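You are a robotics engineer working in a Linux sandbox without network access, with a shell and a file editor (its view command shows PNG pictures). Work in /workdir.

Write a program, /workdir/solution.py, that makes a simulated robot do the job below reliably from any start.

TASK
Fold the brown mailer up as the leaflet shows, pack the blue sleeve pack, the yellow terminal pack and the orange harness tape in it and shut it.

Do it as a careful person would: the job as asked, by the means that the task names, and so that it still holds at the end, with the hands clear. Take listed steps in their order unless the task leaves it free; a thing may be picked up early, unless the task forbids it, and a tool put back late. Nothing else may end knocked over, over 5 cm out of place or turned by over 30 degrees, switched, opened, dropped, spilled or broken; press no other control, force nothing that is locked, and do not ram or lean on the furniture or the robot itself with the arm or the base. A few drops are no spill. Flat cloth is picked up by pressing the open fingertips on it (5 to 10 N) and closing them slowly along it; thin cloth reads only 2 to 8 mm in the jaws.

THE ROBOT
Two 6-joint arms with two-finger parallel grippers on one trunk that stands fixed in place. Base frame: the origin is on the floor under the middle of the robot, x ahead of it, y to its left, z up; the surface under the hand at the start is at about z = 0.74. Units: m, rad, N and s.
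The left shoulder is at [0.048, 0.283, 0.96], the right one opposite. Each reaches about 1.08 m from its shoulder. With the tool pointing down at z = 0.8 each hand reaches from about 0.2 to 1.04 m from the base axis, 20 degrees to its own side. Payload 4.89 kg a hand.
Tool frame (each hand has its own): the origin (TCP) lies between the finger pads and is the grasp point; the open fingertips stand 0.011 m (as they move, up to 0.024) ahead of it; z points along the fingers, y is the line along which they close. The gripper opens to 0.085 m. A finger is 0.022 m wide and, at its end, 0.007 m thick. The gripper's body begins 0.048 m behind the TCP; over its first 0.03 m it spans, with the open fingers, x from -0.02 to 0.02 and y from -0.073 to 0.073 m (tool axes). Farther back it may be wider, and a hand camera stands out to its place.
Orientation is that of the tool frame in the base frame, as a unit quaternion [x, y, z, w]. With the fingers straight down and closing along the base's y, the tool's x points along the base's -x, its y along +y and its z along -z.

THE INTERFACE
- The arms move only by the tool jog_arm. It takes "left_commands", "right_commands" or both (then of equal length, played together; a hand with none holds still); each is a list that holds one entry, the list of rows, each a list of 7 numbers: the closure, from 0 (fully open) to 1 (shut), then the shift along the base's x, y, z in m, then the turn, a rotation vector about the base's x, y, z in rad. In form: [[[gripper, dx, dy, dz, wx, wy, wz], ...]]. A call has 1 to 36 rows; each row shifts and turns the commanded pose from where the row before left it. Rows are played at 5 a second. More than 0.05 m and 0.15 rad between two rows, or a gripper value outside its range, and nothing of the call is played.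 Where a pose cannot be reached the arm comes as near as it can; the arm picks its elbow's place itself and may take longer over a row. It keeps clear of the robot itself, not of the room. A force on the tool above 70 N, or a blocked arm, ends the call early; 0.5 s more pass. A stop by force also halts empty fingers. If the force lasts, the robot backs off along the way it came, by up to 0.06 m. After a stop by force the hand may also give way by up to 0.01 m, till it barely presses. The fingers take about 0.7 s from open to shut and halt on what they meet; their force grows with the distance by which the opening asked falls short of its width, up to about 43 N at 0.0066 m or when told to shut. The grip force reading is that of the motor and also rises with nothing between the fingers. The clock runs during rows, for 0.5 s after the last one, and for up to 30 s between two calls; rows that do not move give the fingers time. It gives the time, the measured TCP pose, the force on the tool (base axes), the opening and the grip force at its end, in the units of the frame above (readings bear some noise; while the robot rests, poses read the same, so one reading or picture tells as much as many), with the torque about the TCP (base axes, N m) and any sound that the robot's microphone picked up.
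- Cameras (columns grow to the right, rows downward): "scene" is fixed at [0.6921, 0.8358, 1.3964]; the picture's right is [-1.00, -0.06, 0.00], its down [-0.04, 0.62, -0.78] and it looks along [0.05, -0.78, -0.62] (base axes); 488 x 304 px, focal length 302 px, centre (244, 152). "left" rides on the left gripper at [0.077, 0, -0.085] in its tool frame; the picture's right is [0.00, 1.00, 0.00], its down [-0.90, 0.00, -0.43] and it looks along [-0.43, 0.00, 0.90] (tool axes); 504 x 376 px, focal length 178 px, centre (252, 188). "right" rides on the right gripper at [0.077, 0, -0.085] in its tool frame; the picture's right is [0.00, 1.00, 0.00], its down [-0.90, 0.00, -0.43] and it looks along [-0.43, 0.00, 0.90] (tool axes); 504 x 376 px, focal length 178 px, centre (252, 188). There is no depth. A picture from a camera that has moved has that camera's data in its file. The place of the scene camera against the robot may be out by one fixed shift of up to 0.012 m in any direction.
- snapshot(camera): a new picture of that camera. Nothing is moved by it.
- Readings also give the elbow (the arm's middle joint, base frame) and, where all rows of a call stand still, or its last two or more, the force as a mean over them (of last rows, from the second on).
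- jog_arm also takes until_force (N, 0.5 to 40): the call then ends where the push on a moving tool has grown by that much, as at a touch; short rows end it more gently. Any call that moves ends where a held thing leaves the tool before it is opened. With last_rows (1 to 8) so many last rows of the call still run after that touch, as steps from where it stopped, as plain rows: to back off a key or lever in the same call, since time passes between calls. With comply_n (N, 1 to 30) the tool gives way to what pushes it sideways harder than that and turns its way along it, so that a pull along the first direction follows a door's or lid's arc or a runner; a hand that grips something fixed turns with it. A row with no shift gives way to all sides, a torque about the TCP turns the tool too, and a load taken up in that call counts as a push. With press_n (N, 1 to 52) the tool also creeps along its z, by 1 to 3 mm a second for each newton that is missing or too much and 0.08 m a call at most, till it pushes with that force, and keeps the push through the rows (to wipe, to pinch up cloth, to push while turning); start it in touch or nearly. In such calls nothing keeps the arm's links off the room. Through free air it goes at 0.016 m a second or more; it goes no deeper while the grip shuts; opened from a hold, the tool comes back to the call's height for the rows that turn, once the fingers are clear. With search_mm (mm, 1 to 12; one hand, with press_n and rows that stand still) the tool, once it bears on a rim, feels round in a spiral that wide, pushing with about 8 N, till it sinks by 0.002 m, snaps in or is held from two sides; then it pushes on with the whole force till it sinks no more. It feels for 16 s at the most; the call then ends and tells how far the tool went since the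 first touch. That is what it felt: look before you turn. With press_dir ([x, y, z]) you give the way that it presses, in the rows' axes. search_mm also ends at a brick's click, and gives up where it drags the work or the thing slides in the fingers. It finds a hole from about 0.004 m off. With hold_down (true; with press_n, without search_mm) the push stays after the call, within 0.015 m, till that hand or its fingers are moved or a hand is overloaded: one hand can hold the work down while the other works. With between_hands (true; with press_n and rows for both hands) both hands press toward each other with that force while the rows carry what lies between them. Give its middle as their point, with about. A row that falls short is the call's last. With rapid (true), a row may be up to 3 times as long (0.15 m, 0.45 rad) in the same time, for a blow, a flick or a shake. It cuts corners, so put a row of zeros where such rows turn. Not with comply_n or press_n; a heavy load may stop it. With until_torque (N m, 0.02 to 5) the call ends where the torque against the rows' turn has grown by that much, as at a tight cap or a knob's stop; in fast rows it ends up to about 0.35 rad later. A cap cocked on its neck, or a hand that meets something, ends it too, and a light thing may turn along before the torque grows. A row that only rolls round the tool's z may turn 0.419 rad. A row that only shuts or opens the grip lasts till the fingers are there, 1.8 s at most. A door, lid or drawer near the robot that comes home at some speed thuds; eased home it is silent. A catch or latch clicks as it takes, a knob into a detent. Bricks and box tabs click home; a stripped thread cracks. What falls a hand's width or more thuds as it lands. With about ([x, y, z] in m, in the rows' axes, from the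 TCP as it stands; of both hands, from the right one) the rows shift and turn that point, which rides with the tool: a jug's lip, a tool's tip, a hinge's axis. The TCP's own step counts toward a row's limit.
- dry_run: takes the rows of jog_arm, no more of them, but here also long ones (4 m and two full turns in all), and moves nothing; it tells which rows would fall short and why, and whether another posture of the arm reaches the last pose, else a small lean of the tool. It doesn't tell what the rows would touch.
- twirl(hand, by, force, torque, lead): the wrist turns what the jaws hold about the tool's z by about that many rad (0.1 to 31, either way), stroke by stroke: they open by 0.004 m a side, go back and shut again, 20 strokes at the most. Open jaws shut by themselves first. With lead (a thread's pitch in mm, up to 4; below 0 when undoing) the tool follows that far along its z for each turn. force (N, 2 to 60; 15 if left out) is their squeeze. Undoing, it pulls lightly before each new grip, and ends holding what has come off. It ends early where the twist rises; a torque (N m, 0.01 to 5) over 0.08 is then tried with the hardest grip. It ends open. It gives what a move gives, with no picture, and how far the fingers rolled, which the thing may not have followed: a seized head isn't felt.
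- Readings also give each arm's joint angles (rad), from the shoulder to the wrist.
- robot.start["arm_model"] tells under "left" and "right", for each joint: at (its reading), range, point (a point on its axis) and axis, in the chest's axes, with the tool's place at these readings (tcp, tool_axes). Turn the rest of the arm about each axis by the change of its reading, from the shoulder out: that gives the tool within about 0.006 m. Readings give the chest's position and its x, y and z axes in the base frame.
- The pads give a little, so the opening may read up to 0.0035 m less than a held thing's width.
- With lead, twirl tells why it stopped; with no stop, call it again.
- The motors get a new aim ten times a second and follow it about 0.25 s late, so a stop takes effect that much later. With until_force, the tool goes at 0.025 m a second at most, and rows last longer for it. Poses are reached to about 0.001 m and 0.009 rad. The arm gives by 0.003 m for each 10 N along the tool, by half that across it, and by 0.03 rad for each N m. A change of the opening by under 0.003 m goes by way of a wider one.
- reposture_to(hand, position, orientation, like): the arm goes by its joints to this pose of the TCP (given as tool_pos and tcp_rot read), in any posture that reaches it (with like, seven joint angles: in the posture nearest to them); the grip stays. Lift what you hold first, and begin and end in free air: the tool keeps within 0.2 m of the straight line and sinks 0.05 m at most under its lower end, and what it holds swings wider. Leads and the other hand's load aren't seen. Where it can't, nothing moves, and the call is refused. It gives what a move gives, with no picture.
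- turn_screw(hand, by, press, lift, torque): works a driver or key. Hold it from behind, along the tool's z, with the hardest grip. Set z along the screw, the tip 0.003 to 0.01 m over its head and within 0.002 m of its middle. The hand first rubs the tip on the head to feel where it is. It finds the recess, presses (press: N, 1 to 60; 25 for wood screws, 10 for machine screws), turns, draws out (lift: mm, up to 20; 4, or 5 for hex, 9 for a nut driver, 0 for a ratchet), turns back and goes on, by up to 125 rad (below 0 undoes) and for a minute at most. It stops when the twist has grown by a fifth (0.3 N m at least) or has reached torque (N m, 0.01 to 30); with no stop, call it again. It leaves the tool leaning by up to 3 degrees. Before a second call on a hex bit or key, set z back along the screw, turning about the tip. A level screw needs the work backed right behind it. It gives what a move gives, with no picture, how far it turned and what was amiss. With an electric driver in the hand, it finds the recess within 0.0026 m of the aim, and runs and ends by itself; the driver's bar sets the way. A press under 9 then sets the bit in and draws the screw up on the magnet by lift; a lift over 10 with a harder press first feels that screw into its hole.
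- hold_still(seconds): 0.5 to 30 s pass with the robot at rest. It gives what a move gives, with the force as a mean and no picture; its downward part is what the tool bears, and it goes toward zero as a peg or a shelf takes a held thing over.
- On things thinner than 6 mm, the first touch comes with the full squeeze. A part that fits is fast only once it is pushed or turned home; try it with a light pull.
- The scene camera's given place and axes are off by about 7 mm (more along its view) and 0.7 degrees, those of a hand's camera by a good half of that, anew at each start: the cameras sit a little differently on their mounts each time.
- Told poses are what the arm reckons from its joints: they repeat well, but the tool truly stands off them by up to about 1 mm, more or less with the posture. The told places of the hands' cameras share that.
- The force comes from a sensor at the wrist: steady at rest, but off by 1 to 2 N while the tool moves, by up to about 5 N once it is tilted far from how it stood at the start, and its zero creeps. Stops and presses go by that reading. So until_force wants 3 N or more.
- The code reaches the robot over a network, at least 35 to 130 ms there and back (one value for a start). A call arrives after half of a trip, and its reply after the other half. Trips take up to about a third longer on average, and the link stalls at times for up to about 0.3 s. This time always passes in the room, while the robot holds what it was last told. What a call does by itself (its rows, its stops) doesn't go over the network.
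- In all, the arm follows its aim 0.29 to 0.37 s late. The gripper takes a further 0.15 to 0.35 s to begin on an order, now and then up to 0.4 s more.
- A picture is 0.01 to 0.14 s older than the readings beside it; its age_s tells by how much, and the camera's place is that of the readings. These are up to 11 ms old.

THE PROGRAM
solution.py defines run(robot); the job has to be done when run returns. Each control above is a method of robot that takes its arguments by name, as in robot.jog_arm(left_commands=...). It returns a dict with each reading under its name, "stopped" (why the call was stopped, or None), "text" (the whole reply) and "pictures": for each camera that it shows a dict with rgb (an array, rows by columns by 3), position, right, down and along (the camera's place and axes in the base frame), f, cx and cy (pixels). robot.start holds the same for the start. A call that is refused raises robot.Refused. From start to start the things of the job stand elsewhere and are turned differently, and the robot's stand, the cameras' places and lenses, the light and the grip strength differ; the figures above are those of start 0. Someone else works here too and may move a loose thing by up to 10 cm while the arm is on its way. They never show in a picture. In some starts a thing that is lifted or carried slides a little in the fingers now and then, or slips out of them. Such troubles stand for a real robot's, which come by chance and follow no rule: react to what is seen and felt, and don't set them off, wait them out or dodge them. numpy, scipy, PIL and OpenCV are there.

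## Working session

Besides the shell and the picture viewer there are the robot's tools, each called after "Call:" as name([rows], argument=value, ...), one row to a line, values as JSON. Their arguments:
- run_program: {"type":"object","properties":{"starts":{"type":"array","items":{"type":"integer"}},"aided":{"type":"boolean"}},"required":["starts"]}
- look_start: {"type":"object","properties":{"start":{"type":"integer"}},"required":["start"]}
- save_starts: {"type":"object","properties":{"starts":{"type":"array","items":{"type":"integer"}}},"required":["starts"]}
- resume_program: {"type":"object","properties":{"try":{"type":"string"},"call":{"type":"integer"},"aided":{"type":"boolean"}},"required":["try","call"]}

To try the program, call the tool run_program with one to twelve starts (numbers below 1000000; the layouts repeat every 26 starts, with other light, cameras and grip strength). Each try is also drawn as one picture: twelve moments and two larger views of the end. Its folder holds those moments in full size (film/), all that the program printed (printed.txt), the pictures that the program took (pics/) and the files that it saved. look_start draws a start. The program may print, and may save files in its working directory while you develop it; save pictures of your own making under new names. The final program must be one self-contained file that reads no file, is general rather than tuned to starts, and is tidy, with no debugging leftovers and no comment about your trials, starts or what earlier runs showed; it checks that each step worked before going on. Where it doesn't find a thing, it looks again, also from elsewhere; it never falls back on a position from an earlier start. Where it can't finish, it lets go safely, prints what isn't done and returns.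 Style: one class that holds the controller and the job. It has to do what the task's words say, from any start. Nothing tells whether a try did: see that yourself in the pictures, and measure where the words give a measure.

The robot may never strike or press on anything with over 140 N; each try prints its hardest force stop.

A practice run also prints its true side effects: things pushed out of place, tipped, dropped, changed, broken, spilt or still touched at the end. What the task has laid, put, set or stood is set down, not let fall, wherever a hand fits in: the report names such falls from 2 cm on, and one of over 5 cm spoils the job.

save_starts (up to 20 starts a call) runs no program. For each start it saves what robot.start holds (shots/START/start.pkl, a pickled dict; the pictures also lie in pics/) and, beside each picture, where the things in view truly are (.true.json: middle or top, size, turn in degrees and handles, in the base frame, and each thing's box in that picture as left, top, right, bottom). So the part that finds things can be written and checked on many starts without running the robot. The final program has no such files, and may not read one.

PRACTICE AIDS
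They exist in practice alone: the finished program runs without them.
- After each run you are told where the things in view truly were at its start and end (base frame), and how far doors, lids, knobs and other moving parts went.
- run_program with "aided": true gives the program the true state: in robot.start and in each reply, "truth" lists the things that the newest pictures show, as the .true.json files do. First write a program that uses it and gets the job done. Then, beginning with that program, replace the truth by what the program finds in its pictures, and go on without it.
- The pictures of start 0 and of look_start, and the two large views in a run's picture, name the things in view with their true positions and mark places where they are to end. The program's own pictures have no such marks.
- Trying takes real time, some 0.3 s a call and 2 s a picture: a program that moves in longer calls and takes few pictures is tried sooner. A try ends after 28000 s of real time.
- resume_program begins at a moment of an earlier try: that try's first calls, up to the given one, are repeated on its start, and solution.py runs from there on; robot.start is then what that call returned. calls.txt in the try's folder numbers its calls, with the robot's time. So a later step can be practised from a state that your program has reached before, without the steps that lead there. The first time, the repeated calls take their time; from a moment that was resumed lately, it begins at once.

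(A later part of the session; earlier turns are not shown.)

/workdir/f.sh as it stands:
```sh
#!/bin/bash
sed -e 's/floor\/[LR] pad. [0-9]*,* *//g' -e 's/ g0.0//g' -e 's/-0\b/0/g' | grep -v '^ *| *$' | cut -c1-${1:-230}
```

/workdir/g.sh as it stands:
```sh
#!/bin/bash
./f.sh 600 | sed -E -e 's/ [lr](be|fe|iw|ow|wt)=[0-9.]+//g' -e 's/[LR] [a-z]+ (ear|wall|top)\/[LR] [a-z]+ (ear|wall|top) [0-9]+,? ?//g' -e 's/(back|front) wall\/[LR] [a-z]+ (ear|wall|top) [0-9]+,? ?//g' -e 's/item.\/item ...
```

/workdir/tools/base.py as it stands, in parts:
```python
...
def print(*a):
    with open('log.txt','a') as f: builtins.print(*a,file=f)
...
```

```bash
cd /workdir && cat runs/031_start29/log.txt | ./g.sh | tail -26; echo; cat runs/031_start47/log.txt | ./f.sh 200 | sed -n '/front taken/,/packed/p' | cut -c1-220
```

```text
[249] flap bent: L(-6,88,60 g9.7 F3,-3,12) R(17,-26,181 g3.2 F-2,4,3) bw=90 fw=89 l=2 tf=72 | d 1.3,-2.8,0.1 
[250] flap free: L(-6,88,60 g9.7 F3,-3,12) R(55,-25,220 F1,0,1) bw=90 fw=89 tf=35 | d 1.5,-2.5,0.5 
[251] flap pressed: L(-6,89,60 g9.7 F3,-2,11) R(7,-26,158 F-1,0,9) fw=89 l=11 tf=107 | d 1.0,-2.3,0.2 
[252] flap done: L(-6,89,60 g9.7 F3,-1,14) R(19,-201,241 F1,1,1) bw=90 fw=89 tf=55 | d 1.1,-2.3,0.2 
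[254] wing pressed: L(-6,89,60 g9.7 F1,-2,13) R(47,-41,117 F-2,3,2) l=-4 rlw=165 tf=54 | d 0.6,-2.6,0.2 
[255] wing done: L(-6,89,60 g9.7 F2,-3,13) R(-3,-202,117 F0,2,1) bw=85 fw=89 rlw=89 | d 1.0,-2.3,0.0 
[257] side taken: L(-6,89,60 g9.7 F1,-1,12) R(-8,-92,62 g9.7 F-1,-3,11) rlw=89 | d 0.8,-2.1,0.1 
[262] wing pressed: L(48,40,115 F1,-2,-2) R(-8,-91,62 g9.7 F-1,0,11) llw=164 l=-3 rlw=89 tf=54 | d 1.9,0.4,0.2 
[263] wing done: L(-2,200,115 F1,0,0) R(-8,-90,62 g9.7 F-2,1,10) bw=85 fw=88 llw=88 rlw=89 | d 2.2,0.4,0.4 
[268] side held: L(-3,200,116 F0,0,0) R(0,-91,74 F-4,1,24) bw=85 fw=88 llw=88 rlw=89 | d 2.1,0.2,0.2 
[270] behind: L(30,1,167 g49.2 F1,0,6) R(1,-92,73 F-2,0,25) bw=89 fw=88 llw=88 l=4 rlw=89 tf=41 | d 2.1,0.2,0.2 
   !! 271 left off [ 0.6  0.5 10.7] 1.2 deg [ 1.4 0.1 17.5] [ 20.  37.   0.  75. 116.  81. -70.]
[271] caged: L(31,1,163 g52.4 F1,0,18) R(1,-92,73 F-2,0,24) bw=89 fw=88 llw=88 l=4 rlw=89 tf=46 | d 2.1,0.2,0.2 
   !! 272 left off [ 1.6  0.3 19.3] 2.5 deg [-3.   1.8 35.8] [ 21.  35.   0.  80. 121.  82. -69.]
[272] lid 20: L(10,1,156 g58.4 F-3,2,36) R(1,-92,73 F-1,0,25) bw=91 fw=88 llw=88 l=12 rlw=89 tf=40 | d 2.2,0.2,0.1 
   !! 273 left off [ 2.1 0.3 19.2] 3.1 deg [-2.7  2.6 34.4] [ 22.  34.   0.  84. 125.  82. -69.]
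[273] lid 40: L(-3,1,141 g72.9 F-3,3,34) R(1,-92,73 F0,-1,26) fw=88 llw=88 l=20 rlw=89 tf=45 | d 2.7,0.3,0.1 
   !! 274 left off [ 2.3 0.5 20. ] 3.6 deg [-3.2  0.8 36.3] [ 22.  34.   0.  86. 127.  82. -68.]
[274] lid 50: L(-7,1,135 g78.0 F-3,1,36) R(1,-92,73 F0,0,26) fw=88 llw=88 l=23 rlw=89 tf=47 | d 2.7,0.3,0.1 
   !! 275 left off [ 1.6 0.4 24.2] 4.8 deg [-5.1  1.3 43.6] [ 22.  34.   0.  88. 130.  82. -68.]
[275] lid 60: L(-12,1,132 g80.0 F-5,1,44) R(1,-92,73 F0,-1,25) fw=88 llw=88 l=26 rlw=89 tf=47 | d 2.7,0.3,0.1 
[276] lid down: L(-57,0,79 g85.0 F2,0,4) R(3,-92,73 F1,0,26) fw=88 llw=89 l=85 rlw=89 tf=-24 | d 6.9,0.5,-1.7 
[277] lid pressed: L(-66,0,74 g85.0 F3,0,12) R(2,-92,73 F2,0,26) fw=88 l=88 rlw=89 tf=-7 | d 6.4,0.4,-1.6 
[279] lid free: L(-67,0,103 g85.0 F0,-1,1) R(2,-92,73 F2,0,26) fw=88 llw=89 l=70 rlw=89 tf=-5 | d 6.4,0.4,-1.6 
[282] shut: L(-25,320,160 F0,-1,1) R(-17,-320,160 F1,0,1) llw=88 rlw=89 | d 6.1,0.1,-1.5 
       b(0,1,43 88deg t0) y(6,1,11 -1deg t0) o(8,0,27 -62deg t0)

[68] front taken: L(-51,48,45 g2.9 F0,1,3) R(-50,-220,150 F0,-1,0) bw=82 fw=90 lbe=-7 lfe=-9 rfe=-9 | d 0.8,0.0,0.4 
[69] carried: L(-51,48,45 g2.9 F-1,1,2) R(-100,-238,150 F0,-1,0) bw=82 fw=90 lbe=-7 lfe=-9 rfe=-9 | d 0.8,0.2,0.4 
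[71] back ear: L(-51,49,45 g3.1 F0,1,2) R(44,-58,28 F0,-1,0) bw=66 fw=90 lbe=-7 lfe=-9 rbe=162 rfe=-9 | d 1.5,1.0,1.0 
[72] before: L(-52,49,45 g2.9 F-1,0,3) R(-77,-113,41 F0,0,0) bw=66 fw=90 lbe=-7 lfe=-9 rbe=86 rfe=-9 | d 0.7,0.4,0.3 
[73] front ear: L(-52,49,45 g3.1 F-3,3,3) R(-36,-60,41 F2,-2,-1) bw=67 fw=90 lbe=-7 lfe=-9 rbe=86 rfe=172 | d 0.5,0.0,0.2 
[74] ears done: L(-52,48,45 g2.9 F-1,2,3) R(-30,-161,100 F0,0,0) bw=67 fw=90 lbe=-7 lfe=-9 rbe=86 rfe=92 | d 0.7,0.4,0.3 
[77] front taken: L(-51,221,149 F0,0,2) R(-52,-49,45 g2.9 F0,0,0) bw=68 fw=90 lfe=-9 rbe=86 rfe=92 | d 0.5,0.5,0.4 
[79] back ear: L(43,58,28 F-2,1,0) R(-52,-49,45 g3.1 F1,-1,0) bw=64 fw=90 lbe=163 lfe=-9 rbe=86 rfe=92 | d 0.1,0.0,0.0 
[80] before: L(-77,114,40 F0,1,1) R(-52,-49,45 g2.9 F0,0,2) bw=64 fw=90 lbe=87 lfe=-9 rbe=86 rfe=92 | d 0.5,0.6,0.3 
[81] front ear: L(-35,60,40 F0,1,0) R(-52,-49,45 g3.1 F-1,0,1) bw=66 fw=90 lbe=87 lfe=170 rbe=86 rfe=92 | d -1.1,0.8,0.7 
[82] ears done: L(-30,161,100 F-1,1,2) R(-52,-48,45 g2.9 F0,-1,2) bw=66 fw=90 lbe=87 lfe=90 rbe=86 rfe=92 | d 0.5,0.6,0.3 
[83] tipped: L(-30,263,12 F-2,2,3) R(-34,-48,73 g2.9 F-1,0,-1) bw=67 fw=90 lfe=90 rbe=86 rfe=92 | d 2.5,0.6,0.3 t17
[84] under: L(-30,219,31 F-1,3,3) R(-51,-48,46 g3.1 F1,-2,2) bw=68 fw=90 lfe=90 liw=8 low=15 lwt=8 rbe=86 rfe=92 | d 0.5,0.4,0.3 
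[85] side up: L(-30,82,118 F-2,4,3) R(-52,-49,45 g2.9 F-1,-2,2) bw=68 fw=90 lbe=90 lfe=90 liw=7 low=90 lwt=9 rbe=86 rfe=92 | d 0.5,0.8,0.2 
[86] side released: L(-14,271,40 F-2,3,3) R(-52,-49,45 g2.9 F0,-1,2) bw=69 fw=90 lfe=90 rbe=86 rfe=92 | d 0.5,0.5,0.4 
[88] back squared: L(58,31,50 F1,1,3) R(-52,-49,45 g2.9 F0,1,2) bw=92 fw=90 lbe=87 lfe=90 low=41 rbe=86 rfe=92 | d 0.5,0.4,0.3 
[89] squared: L(99,281,80 F-1,2,2) R(-52,-49,45 g2.9 F0,-1,2) bw=84 fw=90 lfe=90 rbe=86 rfe=92 | d 0.4,0.2,0.2 
[91] risen: L(-14,125,107 g54.1 F0,2,2) R(-52,-49,45 g2.9 F0,0,2) bw=83 fw=90 lbe=89 lfe=90 liw=4 low=86 lwt=4 rbe=86 rfe=92 | d 0.5,0.4,0.3 
[92] over: L(-14,68,66 g54.3 F0,1,3) R(-52,-49,45 g2.9 F-1,-1,1) bw=83 fw=90 lbe=90 lfe=90 liw=12 low=90 lwt=73 rbe=86 rfe=92 | d 0.1,0.0,0.0 
[93] down: L(-14,82,21 g28.3 F0,-1,1) R(-52,-48,45 g2.9 F0,1,0) bw=84 fw=90 lbe=90 lfe=89 liw=68 low=89 lwt=92 rbe=86 rfe=92 | d 0.3,0.4,0.3 
       b(109,400,8 -48deg t0) y(148,-436,8 32deg t0) o(193,-278,8 21deg t0)
[95] shut: L(-14,90,23 g9.1 F0,-2,-1) R(-52,-48,45 g2.9 F0,1,0) bw=83 fw=90 lbe=90 lfe=90 liw=111 low=90 lwt=70 rbe=86 rfe=92 | d 0.3,0.6,0.3 
       b(109,400,8 -48deg t0) y(148,-436,8 32deg t0) o(193,-278,8 21deg t0)
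[96] seated: L(-14,90,22 g9.6 F-2,0,5) R(-52,-49,45 g2.9 F0,0,-1) bw=83 fw=90 lbe=90 lfe=90 liw=104 low=90 lwt=76 rbe=86 rfe=92 | d 0.3,0.4,0.3 
[97] above: L(-14,89,81 F0,0,0) R(-52,-49,45 g2.9 F0,-1,0) fw=90 lbe=89 lfe=90 liw=102 low=90 lwt=77 rbe=86 rfe=92 | d 0.0,0.3,0.0 
   >> 98 heard: click
[98] pressed: L(-14,88,73 F-3,0,12) R(-52,-49,45 g2.9 F0,0,-1) fw=90 lbe=90 lfe=90 liw=90 low=90 lwt=89 rbe=86 rfe=92 | d 0.0,0.0,0.0 
[101] rolled: L(-47,320,160 F0,1,-1) R(-52,-49,45 g2.9 F0,0,-1) bw=83 fw=90 lfe=90 liw=90 lwt=89 rbe=86 rfe=92 | d 0.1,0.0,0.1 
[104] front taken: L(-51,48,45 g2.9 F-1,1,1) R(-50,-220,150 F0,0,-1) bw=83 fw=90 lbe=89 lfe=90 liw=90 low=90 lwt=89 rbe=86 rfe=92 | d 0.4,0.0,0.1 
[105] tipped: L(-33,48,73 g2.9 F1,0,0) R(-30,-262,12 F-1,-1,1) bw=83 fw=90 lbe=89 lfe=90 liw=90 low=90 lwt=89 | d 3.6,0.2,0.2 t16
[106] under: L(-51,47,47 g3.1 F0,2,3) R(-30,-219,31 F-1,-1,-1) bw=83 fw=91 lbe=89 lfe=90 liw=91 low=90 lwt=89 riw=8 row=14 rwt=8 | d 1.3,1.2,0.7 t1
[107] side up: L(-51,48,46 g3.1 F0,1,3) R(-30,-81,118 F-1,-2,0) fw=90 lbe=89 lfe=90 liw=91 low=90 lwt=89 rfe=92 riw=8 row=90 rwt=10 | d 1.5,1.1,0.2 
[108] side released: L(-51,48,46 g2.9 F0,2,4) R(-14,-270,41 F-1,0,0) bw=83 fw=90 lbe=89 lfe=90 liw=91 low=90 lwt=89 | d 1.4,1.0,0.1 
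[110] back squared: L(-51,47,46 g2.9 F-2,1,2) R(58,-30,51 F2,-1,0) bw=91 fw=90 lbe=90 lfe=90 liw=91 low=90 lwt=88 l=2 rbe=86 row=41 | d 0.5,0.2,0.2 
[111] squared: L(-51,47,46 g2.9 F-1,1,3) R(100,-280,80 F-1,-1,-1) bw=91 fw=90 lbe=90 lfe=90 liw=91 low=90 lwt=88 rfe=92 | d 0.8,0.5,0.3 
[113] risen: L(-51,47,46 g2.9 F-1,1,2) R(-14,-124,107 g53.6 F0,-2,0) fw=90 lbe=90 lfe=90 liw=91 low=90 lwt=88 rfe=92 riw=4 row=86 rwt=4 | d 1.0,0.3,0.0 
[114] over: L(-51,48,46 g2.9 F0,3,3) R(-14,-68,66 g54.3 F0,-3,3) fw=90 lfe=90 liw=91 low=90 lwt=88 rbe=90 rfe=92 riw=13 row=90 rwt=74 | d 1.0,1.0,0.0 
[115] down: L(-51,47,46 g2.9 F-1,0,3) R(-14,-81,21 g28.3 F0,0,1) fw=90 lbe=90 lfe=90 liw=91 low=90 lwt=88 rbe=90 rfe=91 riw=61 row=90 rwt=99 | d 1.0,0.3,0.0 
       b(109,400,8 -48deg t0) y(148,-436,8 32deg t0) o(193,-278,8 21deg t0)
[117] shut: L(-51,48,46 g2.9 F0,1,1) R(-14,-90,24 g9.1 F1,-2,2) fw=90 lbe=90 lfe=90 liw=91 low=90 lwt=88 rbe=90 rfe=90 riw=110 row=90 rwt=70 | d 1.3,0.7,0.0 
       b(109,400,8 -48deg t0) y(148,-436,8 32deg t0) o(193,-278,8 21deg t0)
[118] seated: L(-51,48,46 g2.9 F0,0,1) R(-14,-89,22 g10.4 F-1,-1,6) fw=90 lbe=90 lfe=90 liw=91 low=90 lwt=88 rbe=90 rfe=90 riw=110 row=90 rwt=69 | d 1.3,0.3,0.0 
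[119] above: L(-51,48,45 g2.9 F-1,2,2) R(-14,-88,81 F0,0,0) fw=90 lfe=90 liw=91 low=90 lwt=88 rbe=90 rfe=90 riw=109 row=90 rwt=69 | d 1.3,0.3,0.0 
[120] pressed: L(-51,48,45 g2.9 F0,0,0) R(-14,-87,75 F-3,-2,11) fw=90 lfe=90 liw=91 low=90 lwt=88 rbe=90 rfe=90 riw=109 row=90 rwt=70 | d 1.3,0.3,0.0 
[123] rolled: L(-51,48,46 g2.9 F0,1,2) R(-48,-320,160 F0,0,0) bw=91 fw=90 lbe=90 lfe=90 liw=91 low=90 lwt=88 rfe=90 riw=109 | d 1.4,1.0,0.1 
[128] hover yellow terminal pack [ 835.7 -435.7   31.6] 1.00: L(-47,320,160 F0,0,-1) R(148,-438,70 g85.0 F0,0,0) bw=91 fw=90 lbe=90 lfe=90 liw=91 low=90 lwt=88 | d 0.7,0.2,0.2 
       b(109,400,8 -48deg t0) y(148,-436,8 32deg t0) o(193,-278,8 21deg t0)
[131] gripped: L(-47,320,160 F0,-1,0) R(149,-436,6 g49.9 F0,0,-1) bw=91 fw=90 lbe=90 lfe=90 liw=91 low=90 lwt=88 | d 0.7,0.2,0.2 
       b(109,400,8 -48deg t0) y(148,-437,11 32deg t0) o(193,-278,8 21deg t0)
[136] relocated 1.00: L(-36,72,150 F0,0,-1) R(-26,-289,36 g49.9 F0,0,-1) bw=91 fw=90 lbe=90 lfe=90 liw=91 low=90 lwt=88 row=90 | d -1.8,1.0,0.6 
[139] low: L(-45,321,160 F0,0,0) R(-1,0,23 g49.9 F0,0,0) bw=91 fw=90 lbe=90 lfe=90 liw=91 low=90 lwt=88 rfe=90 riw=109 row=90 | d -1.8,1.0,0.6 
       b(112,399,8 -49deg t0) y(-2,1,28 0deg t0) o(187,-280,8 20deg t0)
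[140] down: L(-45,321,160 F0,-1,0) R(-1,0,6 g49.9 F0,-1,1) bw=91 fw=90 lbe=90 lfe=90 liw=91 low=90 lwt=88 rfe=90 riw=109 row=90 | d -1.8,1.0,0.6 
       b(112,399,8 -49deg t0) y(-1,1,11 0deg t0) o(187,-280,8 20deg t0)
[141] let go: L(-45,321,160 F0,0,-1) R(-1,0,6 g55.9 F0,0,0) bw=91 fw=90 lbe=90 lfe=90 liw=91 low=90 lwt=88 rfe=90 riw=109 row=90 | d -1.8,1.0,0.6 
       b(112,399,8 -49deg t0) y(-1,1,11 0deg t0) o(187,-280,8 20deg t0)
[146] relocated 1.00: L(-54,317,160 F0,-1,0) R(-33,-73,150 F0,0,0) bw=91 fw=90 lwt=88 rfe=90 riw=109 row=90 rwt=70 | d 0.7,0.9,1.1 
[147] packed 1421 [0.7 0.6  1.4] 0.89: L(-54,317,160 F0,0,0) R(-43,-322,159 F0,0,-1) lbe=90 lfe=90 liw=91 low=90 lwt=88 rfe=90 riw=109 row=90 rwt=70 | d 0.7,0.6,1.2 
```

```bash
cd /workdir && for r in runs/0{2,3}*; do if grep -q "lid pressed" $r/log.txt 2>/dev/null; then echo $r; cat $r/log.txt | ./g.sh | sed -n '/flap pressed/,$p' | grep -E "flap (pressed|done)|behind|caged|lid |click" | cut -c1-190; fi; done | head -70; ls; ls start0/pics
```

```text
runs/027_start17
runs/031_start29
[251] flap pressed: L(-6,89,60 g9.7 F3,-2,11) R(7,-26,158 F-1,0,9) fw=89 l=11 tf=107 | d 1.0,-2.3,0.2 
[252] flap done: L(-6,89,60 g9.7 F3,-1,14) R(19,-201,241 F1,1,1) bw=90 fw=89 tf=55 | d 1.1,-2.3,0.2 
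[270] behind: L(30,1,167 g49.2 F1,0,6) R(1,-92,73 F-2,0,25) bw=89 fw=88 llw=88 l=4 rlw=89 tf=41 | d 2.1,0.2,0.2 
[271] caged: L(31,1,163 g52.4 F1,0,18) R(1,-92,73 F-2,0,24) bw=89 fw=88 llw=88 l=4 rlw=89 tf=46 | d 2.1,0.2,0.2 
[272] lid 20: L(10,1,156 g58.4 F-3,2,36) R(1,-92,73 F-1,0,25) bw=91 fw=88 llw=88 l=12 rlw=89 tf=40 | d 2.2,0.2,0.1 
[273] lid 40: L(-3,1,141 g72.9 F-3,3,34) R(1,-92,73 F0,-1,26) fw=88 llw=88 l=20 rlw=89 tf=45 | d 2.7,0.3,0.1 
[274] lid 50: L(-7,1,135 g78.0 F-3,1,36) R(1,-92,73 F0,0,26) fw=88 llw=88 l=23 rlw=89 tf=47 | d 2.7,0.3,0.1 
[275] lid 60: L(-12,1,132 g80.0 F-5,1,44) R(1,-92,73 F0,-1,25) fw=88 llw=88 l=26 rlw=89 tf=47 | d 2.7,0.3,0.1 
[276] lid down: L(-57,0,79 g85.0 F2,0,4) R(3,-92,73 F1,0,26) fw=88 llw=89 l=85 rlw=89 tf=-24 | d 6.9,0.5,-1.7 
[277] lid pressed: L(-66,0,74 g85.0 F3,0,12) R(2,-92,73 F2,0,26) fw=88 l=88 rlw=89 tf=-7 | d 6.4,0.4,-1.6 
[279] lid free: L(-67,0,103 g85.0 F0,-1,1) R(2,-92,73 F2,0,26) fw=88 llw=89 l=70 rlw=89 tf=-5 | d 6.4,0.4,-1.6 
runs/031_start46
[264] flap pressed: L(-7,89,61 g9.6 F0,-1,11) R(8,-25,154 F2,-3,0) fw=90 l=-2 tf=16 | d 1.0,0.2,0.2 
[265] flap done: L(-7,89,61 g9.6 F-2,2,13) R(20,-200,241 F1,-1,0) bw=83 fw=90 l=-2 tf=16 | d 1.1,0.2,0.1 
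[284] behind: L(32,0,169 g48.3 F2,0,12) R(1,-91,73 F-2,-3,25) bw=85 fw=90 llw=87 l=6 rlw=87 tf=8 | d 0.8,0.4,0.3 
[285] caged: L(33,0,168 g48.8 F1,0,28) R(1,-91,73 F-1,-2,24) bw=85 fw=90 llw=87 l=6 rlw=87 tf=9 | d 0.8,0.4,0.3 
[286] lid 20: L(9,-1,137 g46.4 F0,1,6) R(1,-91,73 F0,-2,26) bw=83 llw=88 l=50 rlw=89 tf=-68 | d 0.9,0.3,0.3 
[287] lid 40: L(-6,0,118 g46.4 F0,-1,5) R(1,-91,73 F-1,-2,26) fw=90 llw=89 l=63 rlw=89 tf=-84 | d 1.0,0.4,0.2 
[288] lid 50: L(-10,0,109 g46.4 F0,-2,4) R(1,-91,72 F0,-3,26) fw=90 llw=89 l=69 rlw=89 tf=-91 | d 1.0,0.4,0.2 
[289] lid 60: L(-14,-1,100 g46.4 F0,-1,4) R(1,-91,73 F-1,-3,26) fw=90 llw=89 l=75 rlw=89 tf=-96 | d 1.0,0.4,0.2 
[290] lid down: L(-57,0,77 g85.0 F-1,2,2) R(1,-91,73 F0,-2,25) fw=90 l=98 rlw=89 tf=-89 | d 1.0,0.4,0.2 
[291] lid pressed: L(-67,0,67 g85.0 F-3,1,12) R(2,-92,73 F1,-3,25) fw=90 l=102 rlw=89 tf=-82 | d 1.2,0.5,0.5 
[293] lid free: L(-68,-1,97 g85.0 F0,0,1) R(2,-92,73 F0,-3,26) fw=90 l=85 rlw=89 tf=-64 | d 1.2,0.5,0.5 
core.py
core_v1.py
f.sh
full.sh
g.sh
mk.sh
pics
rs.sh
runs
shots
solution.py
start0
t1.py
t10.py
t11.py
t12.py
t2.py
t3.py
t4.py
t5.py
t6.py
t7.py
t8.py
t9.py
tools
v
000_left.json
000_left.png
000_right.json
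000_right.png
000_scene.json
000_scene.png
```

```bash
cd /workdir && python3 -c "
import json
t=json.load(open('shots/0/pics/000_scene.true.json')) if __import__('os').path.exists('shots/0/pics/000_scene.true.json') else None
import glob
print(glob.glob('shots/0/**/*',recursive=True))
T=t['things'] if isinstance(t,dict) else t
for a in T: print({k:v for k,v in a.items() if k!='box'})
" | cut -c1-330
```

```text
['shots/0/start.pkl', 'shots/0/pics', 'shots/0/pics/000_scene.png', 'shots/0/pics/000_left.json', 'shots/0/pics/000_left.png', 'shots/0/pics/000_scene.json', 'shots/0/pics/000_scene.true.json', 'shots/0/pics/000_right.true.json', 'shots/0/pics/000_right.png', 'shots/0/pics/000_left.true.json', 'shots/0/pics/000_right.json']
{'name': 'brown mailer', 'centre': [0.727, 0.023, 0.741], 'size': [0.186, 0.103, 0.003], 'yaw': -64.0, 'tilt': 0, 'foot_top_z': [0.74, 0.743]}
{'name': 'blue sleeve pack', 'centre': [0.754, 0.434, 0.748], 'size': [0.1, 0.052, 0.016], 'yaw': 41.0, 'tilt': 0, 'foot_top_z': [0.74, 0.756]}
{'name': 'brown mailer inside', 'top': [0.73, 0.025, 0.743], 'size': [0.142, 0.076], 'yaw': -64.0}
{'name': 'yellow terminal pack', 'centre': [0.924, -0.123, 0.748], 'size': [0.08, 0.05, 0.016], 'yaw': 168.0, 'tilt': 0, 'foot_top_z': [0.74, 0.756]}
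{'name': 'orange harness tape', 'centre': [0.732, -0.353, 0.748], 'size': [0.054, 0.054, 0.016], 'yaw': 7.0, 'tilt': 0, 'foot_top_z': [0.74, 0.756]}
{'name': 'brown mailer left inner wall', 'centre': [0.638, 0.208, 0.741], 'handles': [[0.626, 0.233, 0.741]], 'moves': 'turns', 'axis': [0.9, 0.43, 0.0], 'pivot': [0.653, 0.177, 0.741], 'now': -0.0, 'shut_open': [90.0, 0.0]}
{'name': 'brown mailer left wall top', 'centre': [0.654, 0.174, 0.741], 'moves': 'turns', 'axis': [0.9, 0.43, 0.0], 'pivot': [0.656, 0.171, 0.741], 'now': -0.0, 'shut_open': [90.0, 0.0]}
{'name': 'brown mailer left outer wall', 'centre': [0.671, 0.139, 0.741], 'moves': 'turns', 'axis': [0.9, 0.43, 0.0], 'pivot': [0.686, 0.107, 0.741], 'now': -0.0, 'shut_open': [90.0, 0.0]}
{'name': 'brown mailer left front ear', 'centre': [0.601, 0.088, 0.741], 'handles': [[0.597, 0.104, 0.741]], 'moves': 'turns', 'axis': [0.9, 0.43, 0.0], 'pivot': [0.609, 0.066, 0.741], 'now': -0.0, 'shut_open': [90.0, 0.0]}
{'name': 'brown mailer left back ear', 'centre': [0.755, 0.161, 0.741], 'handles': [[0.745, 0.175, 0.741]], 'moves': 'turns', 'axis': [0.9, 0.43, 0.0], 'pivot': [0.767, 0.142, 0.741], 'now': 0.0, 'shut_open': [90.0, 0.0]}
{'name': 'brown mailer left lid wing', 'centre': [0.835, 0.194, 0.741], 'handles': [[0.831, 0.224, 0.741]], 'moves': 'turns', 'axis': [0.9, 0.43, 0.0], 'pivot': [0.845, 0.171, 0.741], 'now': 0.0, 'shut_open': [90.0, 0.0]}
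{'name': 'brown mailer right front ear', 'centre': [0.698, -0.116, 0.741], 'handles': [[0.709, -0.129, 0.741]], 'moves': 'turns', 'axis': [-0.9, -0.43, 0.0], 'pivot': [0.686, -0.096, 0.741], 'now': -0.0, 'shut_open': [90.0, 0.0]}
{'name': 'brown mailer front wall', 'centre': [0.649, -0.015, 0.741], 'moves': 'turns', 'axis': [-0.43, 0.9, 0.0], 'pivot': [0.68, 0.001, 0.741], 'now': 0.0, 'shut_open': [90.0, 0.0]}
{'name': 'brown mailer back wall', 'centre': [0.805, 0.06, 0.741], 'moves': 'turns', 'axis': [0.43, -0.9, 0.0], 'pivot': [0.773, 0.045, 0.741], 'now': -0.0, 'shut_open': [90.0, 0.0]}
{'name': 'brown mailer right inner wall', 'centre': [0.816, -0.163, 0.741], 'handles': [[0.827, -0.187, 0.741]], 'moves': 'turns', 'axis': [-0.9, -0.43, 0.0], 'pivot': [0.801, -0.131, 0.741], 'now': -0.0, 'shut_open': [90.0, 0.0]}
{'name': 'brown mailer right wall top', 'centre': [0.799, -0.129, 0.741], 'moves': 'turns', 'axis': [-0.9, -0.43, 0.0], 'pivot': [0.798, -0.125, 0.741], 'now': -0.0, 'shut_open': [90.0, 0.0]}
```

```bash
cd /workdir && cat runs/027_start17/log.txt | ./g.sh | cut -c1-200 | tail -22; ls v | tr '\n' ' '; ls tools; grep -l -i leaflet tools/* t*.py
```

```text
[2] behind: L(30,0,162 g47.3 F1,0,-1) R(0,-91,72 F-3,-3,25) bw=86 fw=90 llw=86 l=6 rlw=87 tf=102 | d 0.3,0.0,0.3 
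[4] caged: L(30,0,151 g46.7 F0,0,1) R(0,-91,72 F-2,-3,25) bw=86 fw=90 llw=86 l=6 rlw=87 tf=114 | d 0.3,0.0,0.3 
[5] lid 20: L(9,0,136 g46.7 F2,0,3) R(0,-91,72 F-2,-4,25) bw=91 fw=90 llw=86 l=16 rlw=87 tf=117 | d 0.4,0.2,0.2 
[6] lid 40: L(-4,0,118 g47.3 F1,1,5) R(0,-91,72 F-2,-4,25) bw=91 fw=90 llw=88 l=34 rlw=89 tf=116 | d 0.4,0.2,0.2 
[8] lid 50: L(-10,0,110 g47.3 F0,0,6) R(0,-91,72 F-2,-4,25) bw=91 fw=90 llw=88 l=44 rlw=89 tf=115 | d 0.4,0.2,0.2 
[9] lid 60: L(-14,0,102 g47.3 F-2,0,7) R(0,-91,72 F-1,-4,24) bw=91 fw=90 llw=89 l=55 rlw=89 tf=115 | d 0.4,0.2,0.2 
[10] lid down: L(-56,0,78 g85.0 F2,0,1) R(0,-91,72 F0,-3,25) bw=91 fw=88 llw=89 l=87 rlw=89 tf=93 | d 0.0,0.4,0.5 
[11] lid pressed: L(-54,0,70 g85.0 F3,0,11) R(0,-91,72 F0,-4,24) bw=91 fw=88 llw=89 l=92 rlw=89 tf=88 | d 0.0,0.6,0.5 
   !! 12 left off [-2.4  0.6 -5.1] 1.3 deg [0.4  0.1 0.9] [ 23.  33.   0.  93. 130.  80. -67.]
[13] lid free: L(-57,0,100 g85.0 F0,0,-1) R(0,-91,72 F-1,-4,24) bw=91 fw=88 llw=89 l=84 rlw=89 tf=95 | d 0.0,0.6,0.5 
a.png all0.png all1.png b.png layouts.pkl res.npy s0_left.png s0_right.png s0_scene.png base.py
dev.py
ed.py
loc.py
mock.py
mont.py
rect.py
```

View /workdir/runs/031_start29/film.png

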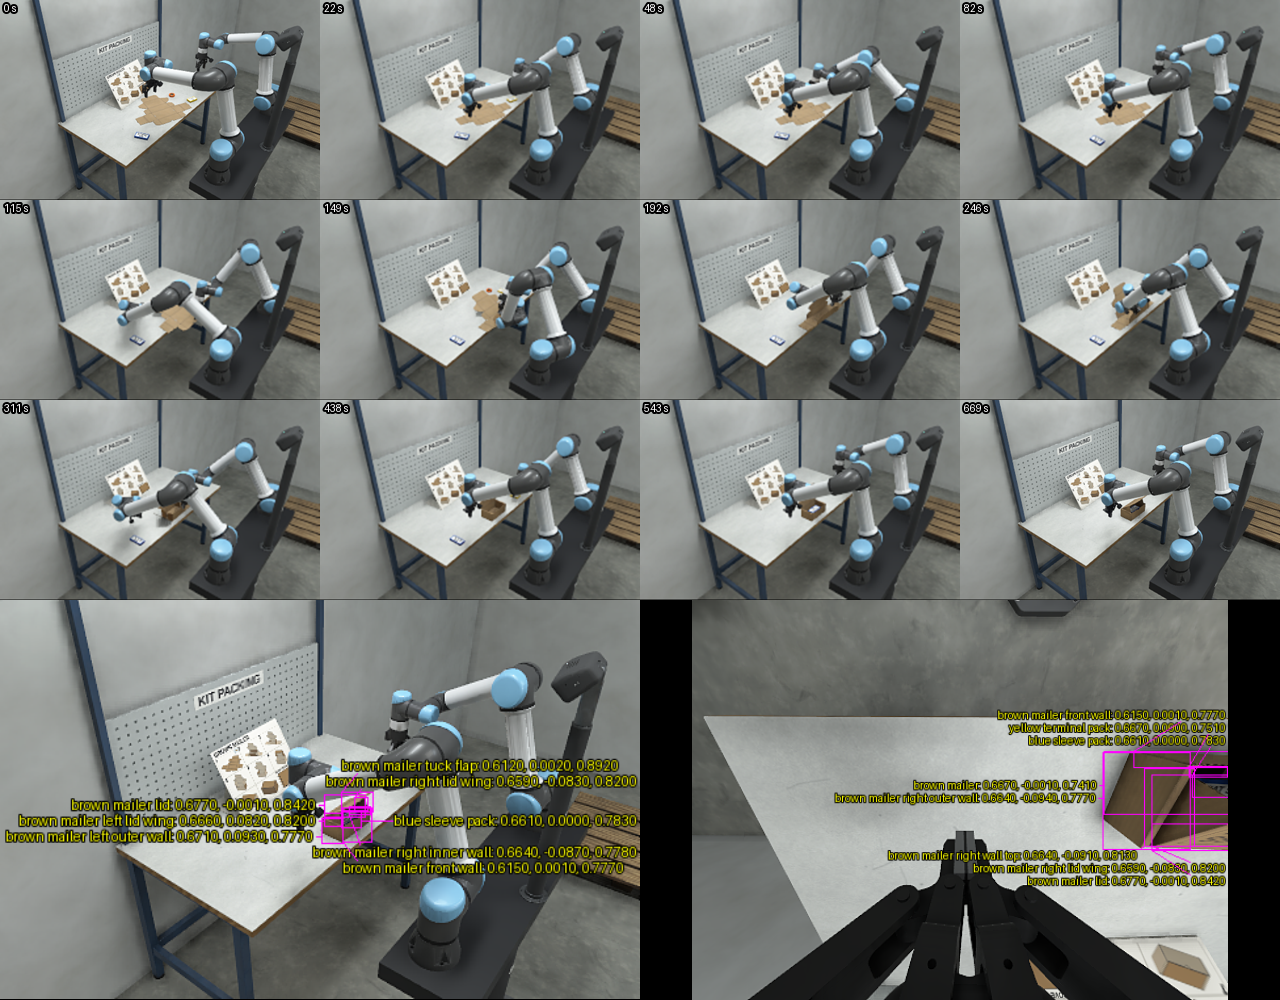

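```bash
cd /workdir && cat tools/mock.py; cat t3.py; cat tools/loc.py
```

```text
"""Rough local stand-in for the robot and the mailer, for drafting moves."""
import numpy as np, mujoco, cv2, pickle
from scipy.spatial.transform import Rotation as Rot
from scipy.spatial import ConvexHull
rad=np.radians
H=('left','right')
def mir(P): return [(x,-y) for x,y in P]
def sym(P): return P+mir(P)
EAR=[(54.5,90),(54.5,135.5),(104,135.5),(120,110),(120,90)]
WING=[(126,82),(127,92),(131,103),(138,114),(150,127),(168,141),(193,141),(215,82)]
PAN={'front wall':(None,(-51.5,0),(0,1,0),sym([(-51.5,90),(-122,90)]),180),
 'back wall':(None,(51.5,0),(0,-1,0),sym([(51.5,90),(122.3,90)]),180),
 'lid':('back wall',(122.3,0),(0,-1,0),sym([(122.3,82),(221.9,82)]),164),
 'tuck flap':('lid',(221.9,0),(0,-1,0),sym([(221.9,77),(268,77),(280,71),(286,58)]),154)}
for n,s in (('left',1),('right',-1)):
    f=(lambda P:P) if s>0 else mir
    PAN[n+' front ear']=('front wall',(-88,90*s),(s,0,0),f([(-x,y) for x,y in EAR]),66)
    PAN[n+' back ear']=('back wall',(88,90*s),(s,0,0),f(EAR),66)
    PAN[n+' lid wing']=('lid',(170,82*s),(s,0,0),f(WING),89)
    PAN[n+' outer wall']=(None,(0,93.2*s),(s,0,0),f([(-52,93.2),(52,93.2),(52,164.4),(-52,164.4)]),104)
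    PAN[n+' wall top']=(n+' outer wall',(0,164.4*s),(s,0,0),f([(-48.5,164.4),(48.5,164.4),(48.5,171.2),(-48.5,171.2)]),50)
    PAN[n+' inner wall']=(n+' wall top',(0,171.2*s),(s,0,0),f([(-48.5,171.2),(48.5,171.2),(45,239.5),(-45,239.5)]),50)
def v(*a): return ' '.join('%.5f'%(x/1000) for x in a)
def xml(box,edge,items):
    A=''
    def kids(par,o):
        nonlocal A; out=''
        for n,(p,piv,ax,P,L) in PAN.items():
            if p!=par: continue
            A+=f'<mesh name="{n}" vertex="{" ".join(v(x-piv[0],y-piv[1],z) for x,y in P for z in (-1.5,1.5))}"/>'
            hi=100 if ('top' in n or 'inner' in n) else 178
            out+=f'<body name="{n}" pos="{v(piv[0]-o[0],piv[1]-o[1],0)}"><joint name="{n}" axis="{ax[0]} {ax[1]} {ax[2]}" range="-120 {hi}" damping="{0.00004*L}" armature="0.00004" frictionloss="{0.018*L/180}" solimpfriction="0.99 0.999 0.001"/><geom name="{n}" class="c" type="mesh" mesh="{n}"/>{kids(n,piv)}</body>'
        return out
    B=f'<body name="floor" pos="{box[0]} {box[1]} 0.7415" euler="0 0 {np.degrees(box[2])}"><freejoint/><geom name="floor" class="c" type="box" size="{v(51.5,93.2,1.5)}"/>{kids(None,(0,0))}</body>'
    G=E=X=''
    for h in H:
        F=''
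        for k,e in (('a',0),('b',180)):
            F+=f'''<body euler="0 0 {e}" gravcomp="1"><body pos="{v(0,13.2,-77.5)}" gravcomp="1"><joint name="{h}{k}1" axis="1 0 0" armature="0.002" damping="0.1"/><geom name="{h} link{k}" class="g{h}" type="box" pos="{v(0,18.5,22)}" euler="-40.06 0 0" size="{v(19,5,31)}"/>
            <body pos="{v(0,37,44)}" gravcomp="1"><joint name="{h}{k}2" axis="-1 0 0" armature="0.002"/><geom name="{h} pad{k}" class="g{h}" type="box" pos="{v(0,-5.4,25.8)}" size="{v(11,2.25,18.75)}"/><geom name="{h} foll{k}" class="g{h}" type="box" pos="{v(0,0.7,15)}" size="{v(7,3.8,23.5)}"/><geom name="{h} heel{k}" class="g{h}" type="box" pos="{v(0,9,-3.2)}" euler="-20 0 0" size="{v(13.5,15,5.5)}"/></body></body>
            <body pos="{v(0,30.6,-83.5)}" gravcomp="1"><joint name="{h}{k}3" axis="1 0 0" armature="0.002"/><geom size="0.004" contype="0" conaffinity="0"/><body pos="{v(0,31.5,-4.1)}" gravcomp="1"><geom name="{h} knuckle{k}" class="g{h}" type="box" pos="{v(0,3,23.8)}" euler="-7.3 0 0" size="{v(13.5,5.5,29)}"/></body></body></body>'''
            for j in '123':
                if k+j!='a1': E+=f'<joint joint1="{h}{k}{j}" joint2="{h}a1" solref="0.003 1" solimp="0.99 0.999 0.001"/>'
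        G+=f'''<body name="{h}" gravcomp="1"><freejoint name="{h}"/><inertial pos="0 0 0" mass="1" diaginertia="0.004 0.004 0.004"/>{F}
        <geom name="{h} palm" class="g{h}" type="box" pos="{v(0,0,-78)}" size="{v(20,30,25)}"/><geom name="{h} body" class="g{h}" type="cylinder" pos="{v(0,0,-195)}" size="{v(39,95)}"/>
        <geom name="{h} plug" class="g{h}" type="box" pos="{v(-40,0,-102)}" size="{v(14,15,18)}"/><geom name="{h} cam" class="g{h}" type="box" pos="{v(83,0,-98)}" euler="0 -25.5 0" size="{v(12,15,12)}"/><geom name="{h} stalk" class="g{h}" type="box" pos="{v(55,0,-114)}" euler="0 -25.5 0" size="{v(20,5,4)}"/></body>'''
        X+=f'<position name="{h}" joint="{h}a1" kp="80" forcerange="-4.5 4.5"/>'
    I=''
    for i,(p,sz) in enumerate(items): I+=f'<body pos="{box[0]+p[0]/1000} {box[1]+p[1]/1000} {0.74+p[2]/1000}"><freejoint/><geom name="item{i}" type="box" size="{v(*sz)}" mass="0.025" rgba="0.2 0.3 0.9 1" friction="0.45"/></body>'
    return f'''<mujoco><option timestep="0.001" integrator="implicitfast" cone="elliptic" impratio="10"/>
    <default><geom solref="0.003 1" solimp="0.95 0.99 0.001" contype="1" conaffinity="7" friction="0.45"/><default class="c"><geom density="170" rgba="0.72 0.55 0.35 1"/></default>
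    <default class="gleft"><geom contype="2" conaffinity="5" priority="1" friction="0.56" rgba="0.3 0.3 0.35 1" density="500"/></default><default class="gright"><geom contype="4" conaffinity="3" priority="1" friction="0.56" rgba="0.3 0.4 0.3 1" density="500"/></default></default>
    <asset>{A}</asset><worldbody><geom name="table" type="box" pos="{edge+0.3} 0 0.7275" size="0.3 0.6 0.0125" rgba="0.85 0.85 0.85 1"/>{B}{G}{I}</worldbody><equality>{E}</equality><actuator>{X}</actuator></mujoco>'''
class Arm:
    def __init__(s,m):
        k=[0,1,3,4,5,6]; s.at=np.array(m['at'])[k]; s.pt=np.array(m['point'])[k]+[0,0,0.96]; s.ax=np.array(m['axis'])[k]; s.rng=np.array(m['range'])[k]
        s.tcp=np.array(m['tcp'])+[0,0,0.96]; s.R=np.array(m['tool_axes']).T; s.q=s.at.copy()
    def fk(s,q):
        R=np.eye(3);t=np.zeros(3);P=[];A=[]; Qs=Rot.from_rotvec(s.ax*(q-s.at)[:,None]).as_matrix()
        for i in range(6):
            P.append(R@s.pt[i]+t);A.append(R@s.ax[i]); t=t+R@(s.pt[i]-Qs[i]@s.pt[i]); R=R@Qs[i]
        return R@s.tcp+t,R@s.R,np.array(P),np.array(A)
    def ik(s,p,R):
        q=s.q
        for i in range(30):
            a,Q,P,A=s.fk(q); e=np.r_[p-a,0.3*Rot.from_matrix(R@Q.T).as_rotvec()]
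            J=np.vstack([np.cross(A,a-P).T,0.3*A.T])
            if np.linalg.norm(e)<2e-4: break
            q=np.clip(q+np.linalg.solve(J.T@J+1e-5*np.eye(6),J.T@e).clip(-.3,.3),s.rng[:,0],s.rng[:,1])
        s.step=np.abs(q-s.q).max(); s.q=q; s.err=np.linalg.norm(e); s.sv=np.linalg.svd(J)[1][-1]
        W=a-Q[:,2]*.242; u=(W-P[4])/.1
        seg=[(P[1],P[2]+P[1]-P[0],.06),(P[2],P[3],.045),(P[3]+(P[3]-P[4])*.2,P[4],.042),(P[4]-u*.035,W,.042),(W-Q[:,2]*.03,a-Q[:,2]*.12,.042)]
        s.sph=np.array([[*(x+(y-x)*t),r] for x,y,r in seg for t in np.linspace(0,1,8)]+[[*(a+Q@o),r] for o,r in (([.083,0,-.098],.02),([0,.05,-.06],.02),([0,-.05,-.06],.02),([0,0,-.03],.025))])
class Mock:
    class Refused(Exception): pass
    def __init__(s,box=(0.62,0,0),edge=0.59,items=(),stiff=1.0):
        s.m=m=mujoco.MjModel.from_xml_string(xml(box,edge,items)); s.d=d=mujoco.MjData(m); s.edge=edge; s.stiff=stiff
        st=pickle.load(open('/workdir/shots/0/start.pkl','rb')); s.arm={h:Arm(st['arm_model'][h]) for h in H}
        s.cmd={h:[np.array(st[h+'_tool_pos']),Rot.from_quat(st[h+'_tcp_rot']).as_matrix(),0.] for h in H}
        s.bid={h:m.body(h).id for h in H}; s.dof={h:m.joint(h).dofadr[0] for h in H}
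        for h in H: s.place(h,*s.cmd[h][:2])
        s.j=np.array([m.joint(n).id for n in PAN]); s.qa=m.jnt_qposadr[s.j]; s.L=np.array([p[4] for p in PAN.values()])/180; s.qmax=np.full(len(PAN),8.)
        s.F={h:np.zeros(3) for h in H}; s.lock=set(); s.touch={}; s.kin={}; s.frames=[]; s.rec=None; s.hold={}; s.t=0
        s.crease(); mujoco.mj_forward(m,d); s.start=s.reply(None); s.start['arm_model']=st['arm_model']
    def place(s,h,p,R):
        a=s.m.joint(h).qposadr[0]; s.d.qpos[a:a+3]=p; s.d.qpos[a+3:a+7]=np.roll(Rot.from_matrix(R).as_quat(),1)
    def preset(s,**kw):
        for i,n in enumerate(PAN):
            k=''.join(w[0] for w in n.split())
            if k in kw: s.d.qpos[s.qa[i]]=rad(kw[k][0]); s.qmax[i]=kw[k][1]
        s.crease(); mujoco.mj_forward(s.m,s.d); s.start.update(s.reply(None))
    def crease(s):
        q=np.degrees(s.d.qpos[s.qa]); s.qmax=np.maximum(s.qmax,q)
        q0=np.interp(s.qmax,[8,27,58,88,126,147,180],[0,9,24,38,62,83,104]); M=np.interp(s.qmax,[8,25,58,88,105],[.2,.27,.22,.17,.145])*s.L*s.stiff
        k=M/rad(s.qmax-q0); names=list(PAN)
        for n in H:
            i=[names.index(n+x) for x in (' outer wall',' wall top',' inner wall')]
            if n not in s.lock and abs(q[i[0]]-90)<4 and q[i].sum()>267: s.lock.add(n)
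            if n in s.lock: q0[i]=90; k[i]=3
        if 'walls' in s.lock: q0[:2]=90; k[:2]=5
        s.m.qpos_spring[s.qa]=rad(q0); s.m.jnt_stiffness[s.j]=k
    def steps(s,aim,n):
        d=s.d; e=np.zeros(3); w=np.zeros(3)
        Q={h:np.roll(Rot.from_matrix(aim[h][1]).as_quat(),1) for h in H}
        for i in range(n):
            for h in H:
                b=s.bid[h]; a=s.dof[h]; R=d.xmat[b].reshape(3,3); x=aim[h][0]+aim[h][3]*(i+1-n)/n-d.xpos[b]
                f=5000*x-2000*R[:,2]*(R[:,2]@x)-120*(d.qvel[a:a+3]-aim[h][3]/(n*.002))
                mujoco.mju_subQuat(e,Q[h],d.xquat[b])
                d.xfrc_applied[b,:3]=f; d.xfrc_applied[b,3:]=R@(33*e-0.7*d.qvel[a+3:a+6]); s.F[h]+=0.03*(-f-s.F[h])
            mujoco.mj_step(s.m,d,2)
        for i,h in enumerate(H): d.ctrl[i]+=np.clip(0.699-np.arcsin((37-42.7*aim[h][2]-(3 if aim[h][2]>.999 else 0))/57.5)-d.ctrl[i],-.025,.025)
        s.crease(); s.t+=n*.002
    def note(s):
        f=np.zeros(6)
        for i,c in enumerate(s.d.contact):
            a,b=sorted([s.m.geom(c.geom1).name,s.m.geom(c.geom2).name]); mujoco.mj_contactForce(s.m,s.d,i,f)
            grip=max(s.m.geom_contype[c.geom1],s.m.geom_contype[c.geom2])>1
            if f[0]>0.1 and (grip or ('table' not in (a,b) and 'floor' not in (a,b))): s.touch[a+'/'+b]=max(s.touch.get(a+'/'+b,0),f[0])
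        def lo(k,x): s.kin[k]=min(s.kin.get(k,1e9),x)
        for h in H:
            A=s.arm[h]; A.ik(*s.cmd[h][:2]); lo(h[0]+'sv',A.sv*1000); lo(h[0]+'lim',np.degrees(np.abs(A.rng-A.q[:,None]).min())); lo(h[0]+'z',1000*(A.sph[8:32,2]-A.sph[8:32,3]).min()-740)
            lo(h[0]+'plate',1000*(np.hypot((A.sph[8:,0]-.145).clip(0),(A.sph[8:,2]-.797).clip(0))-A.sph[8:,3]).min())
            if A.err>1e-3: lo(h+' UNREACHED',-A.err*1000)
        a,b=s.arm['left'].sph,s.arm['right'].sph
        lo('gap',1000*(np.linalg.norm(a[:,None,:3]-b[None,:,:3],axis=2)-a[:,None,3]-b[None,:,3]).min())
        if s.rec and s.t>=s.rec[0]: s.shot('%.1f'%s.t); s.rec[0]=s.t+s.rec[1]
    def jog_arm(s,left_commands=None,right_commands=None,until_force=None,press_n=None,press_dir=None,hold_down=False):
        C={h:np.array(c[0]) for h,c in zip(H,(left_commands,right_commands)) if c}; n=len(next(iter(C.values()))); stop=None
        for c in C.values(): assert len(c)==n<=36 and np.linalg.norm(c[:,1:4],axis=1).max()<=.05 and np.linalg.norm(c[:,4:],axis=1).max()<=.15 and 0<=c[:,0].min() and c[:,0].max()<=1
        F0={h:s.F[h].copy() for h in H}
        for i in range(n+2):
            k=10
            if until_force and i<n: k=max(10,int(max(np.linalg.norm(c[i,1:4]) for c in C.values())/.0005))
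            for j in range(k):
                aim={}
                for h in H:
                    c=s.cmd[h]; dp=np.zeros(3)
                    if h in C and i<n and not stop:
                        r=C[h][i]; dp=r[1:4]/k; c[1]=Rot.from_rotvec(r[4:]/k).as_matrix()@c[1]; c[2]=r[0]
                        if press_n:
                            u=np.array(press_dir,float) if press_dir is not None else c[1][:,2]; dp=dp+u*np.clip(press_n+s.F[h]@u,-15,15)*.002*.02
                        if until_force and np.linalg.norm(dp)>0 and np.linalg.norm(s.F[h]-F0[h])>until_force: stop='stopped (%s hand): touch'%h
                    c[0]=c[0]+dp; aim[h]=c+[dp]
                s.steps(aim,10)
            s.note()
            if stop: break
        return s.reply(stop)
    def hold_still(s,seconds): return s.jog_arm(left_commands=[[[s.cmd['left'][2],0,0,0,0,0,0]]])
    def reply(s,stop):
        d=s.d; r={'stopped':stop,'text':'chest axes','t':s.t,'pictures':{},'chest position':[0,0,.96],'chest axes':np.eye(3).tolist()}
        for h in H:
            b=s.bid[h]; r[h+'_tool_pos']=d.xpos[b].copy(); r[h+'_tcp_rot']=np.roll(d.xquat[b],-1); r[h+'_force']=s.F[h].copy(); r[h+'_joint angles']=np.insert(s.arm[h].q,2,0)
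            r[h+'_grip_width']=max(0,(57.5*np.sin(0.699-d.joint(h+'a1').qpos[0])+5.55)*.002)
        f=d.body('floor'); R=f.xmat.reshape(3,3)
        r['truth']=[{'name':'brown mailer','centre':f.xpos.copy(),'yaw':round(np.degrees(np.arctan2(R[1,0],R[0,0]))-90,1),'tilt':round(np.degrees(np.arccos(min(1,R[2,2]))))}]+[{'name':'brown mailer '+n,'now':np.degrees(d.qpos[a]),'pivot':d.body(n).xpos.copy(),'centre':d.body(n).xipos.copy()} for n,a in zip(PAN,s.qa)]
        return r
    def report(s):
        o='      '+' '.join(f'{k}={x:.0f}' for k,x in s.kin.items() if x<{'sv':60,'lim':15,'z':40,'ap':25,'plate':40}.get(k[1:],0))+' | '+', '.join(f'{k.replace("left","L").replace("right","R")} {x:.0f}' for k,x in s.touch.items()); s.kin={}; s.touch={}; return o
    views=[(200,25)]
    def shot(s,label):
        s.frames.append(np.vstack([s.draw(az,el,label) for az,el in s.views]))
    def draw(s,az,el,label,W=390,Hh=300,sc=850):
        m,d=s.m,s.d; e=np.array([np.cos(rad(az))*np.cos(rad(el)),np.sin(rad(az))*np.cos(rad(el)),np.sin(rad(el))]); r=np.cross([0,0,1],e); r/=np.linalg.norm(r); V=np.array([r,np.cross(r,e),e])
        c=np.array([*d.body('floor').xpos[:2],0.85]); im=np.full((Hh,W,3),255,np.uint8); Z=np.full((Hh,W),-1e9); yy,xx=np.mgrid[:Hh,:W]
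            t=m.geom_type[g]; z=m.geom_size[g]
            if t==6: P=np.array([[a,b,k] for a in(-1,1) for b in(-1,1) for k in(-1,1)])*z
            elif t==5: P=np.array([[z[0]*np.cos(a),z[0]*np.sin(a),k*z[1]] for a in np.arange(12)*np.pi/6 for k in(-1,1)])
            elif t==7: i=m.geom_dataid[g]; P=m.mesh_vert[m.mesh_vertadr[i]:][:m.mesh_vertnum[i]]
            else: continue
            P=(P@d.geom_xmat[g].reshape(3,3).T+d.geom_xpos[g]-c)@V.T*sc+[W/2,Hh/2,0]; hull=ConvexHull(P)
            for tri,q in zip(hull.simplices,hull.equations):
                if q[2]<0.02: continue
                k=np.zeros((Hh,W),np.uint8); cv2.fillConvexPoly(k,np.round(P[tri,:2]).astype(np.int32),1); y,x=np.nonzero(k)
                dz=np.clip(-(q[0]*x+q[1]*y+q[3])/q[2],P[tri,2].min(),P[tri,2].max()); ok=dz>Z[y,x]; Z[y[ok],x[ok]]=dz[ok]
                im[y[ok],x[ok]]=np.clip(m.geom_rgba[g][2::-1]*255*(0.75+0.45*(q[:3]@[0.45,-0.6,0.65]))*(0.92+0.06*(g%3)),0,255)
        im[(np.abs(cv2.Laplacian(Z.clip(-999),-1))>6)]=0
        cv2.putText(im,label,(3,14),0,0.5,(0,0,255)); return im
    def save(s,f,cols=5):
        F=s.frames+[s.frames[0]*0]*(-len(s.frames)%cols); cv2.imwrite(f,np.vstack([np.hstack(F[i:i+cols]) for i in range(0,len(F),cols)]))
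exec(open('/workdir/tools/loc.py').read())
r=Mock(box=(0.66,0,0),edge=.565,items=[((0,0,11),(40,25,8)),((0,0,27),(20,20,8)),((-5,0,43),(26,50,8))]); r.lock.add('walls')
r.preset(fw=(90,147),bw=(90,147),**{s+k:(90,100) for s in 'lr' for k in ('ow','wt','iw')},**{s+k:(90,170) for s in 'lr' for k in ('fe','be')}); j=Aided(r); j.relocate(); t=time.time()
r.views=[(250,20)]
try:
    j.move({h:[j.beside(h)._replace(tip=j.beside(h).tip+(0,0,130)),j.beside(h)] for h in NAME}); j.take_side(LEFT); j.fold_flap(RIGHT); j.fold_wing(RIGHT); j.take_side(RIGHT); j.leave_side(LEFT); j.fold_wing(LEFT); j.leave_side(RIGHT); j.hold_side(RIGHT); j.shut_lid(LEFT)
except Failed as e: print(e); j.note('failed')
r.frames=r.frames[-20:]
r.save('v/a.png'); print(time.time()-t,r.t)
import sys,time; sys.path.insert(0,'/workdir/tools')
from mock import Mock
exec(open('/workdir/core.py').read()+open('/workdir/tools/dev.py').read()); LOCAL=True
```

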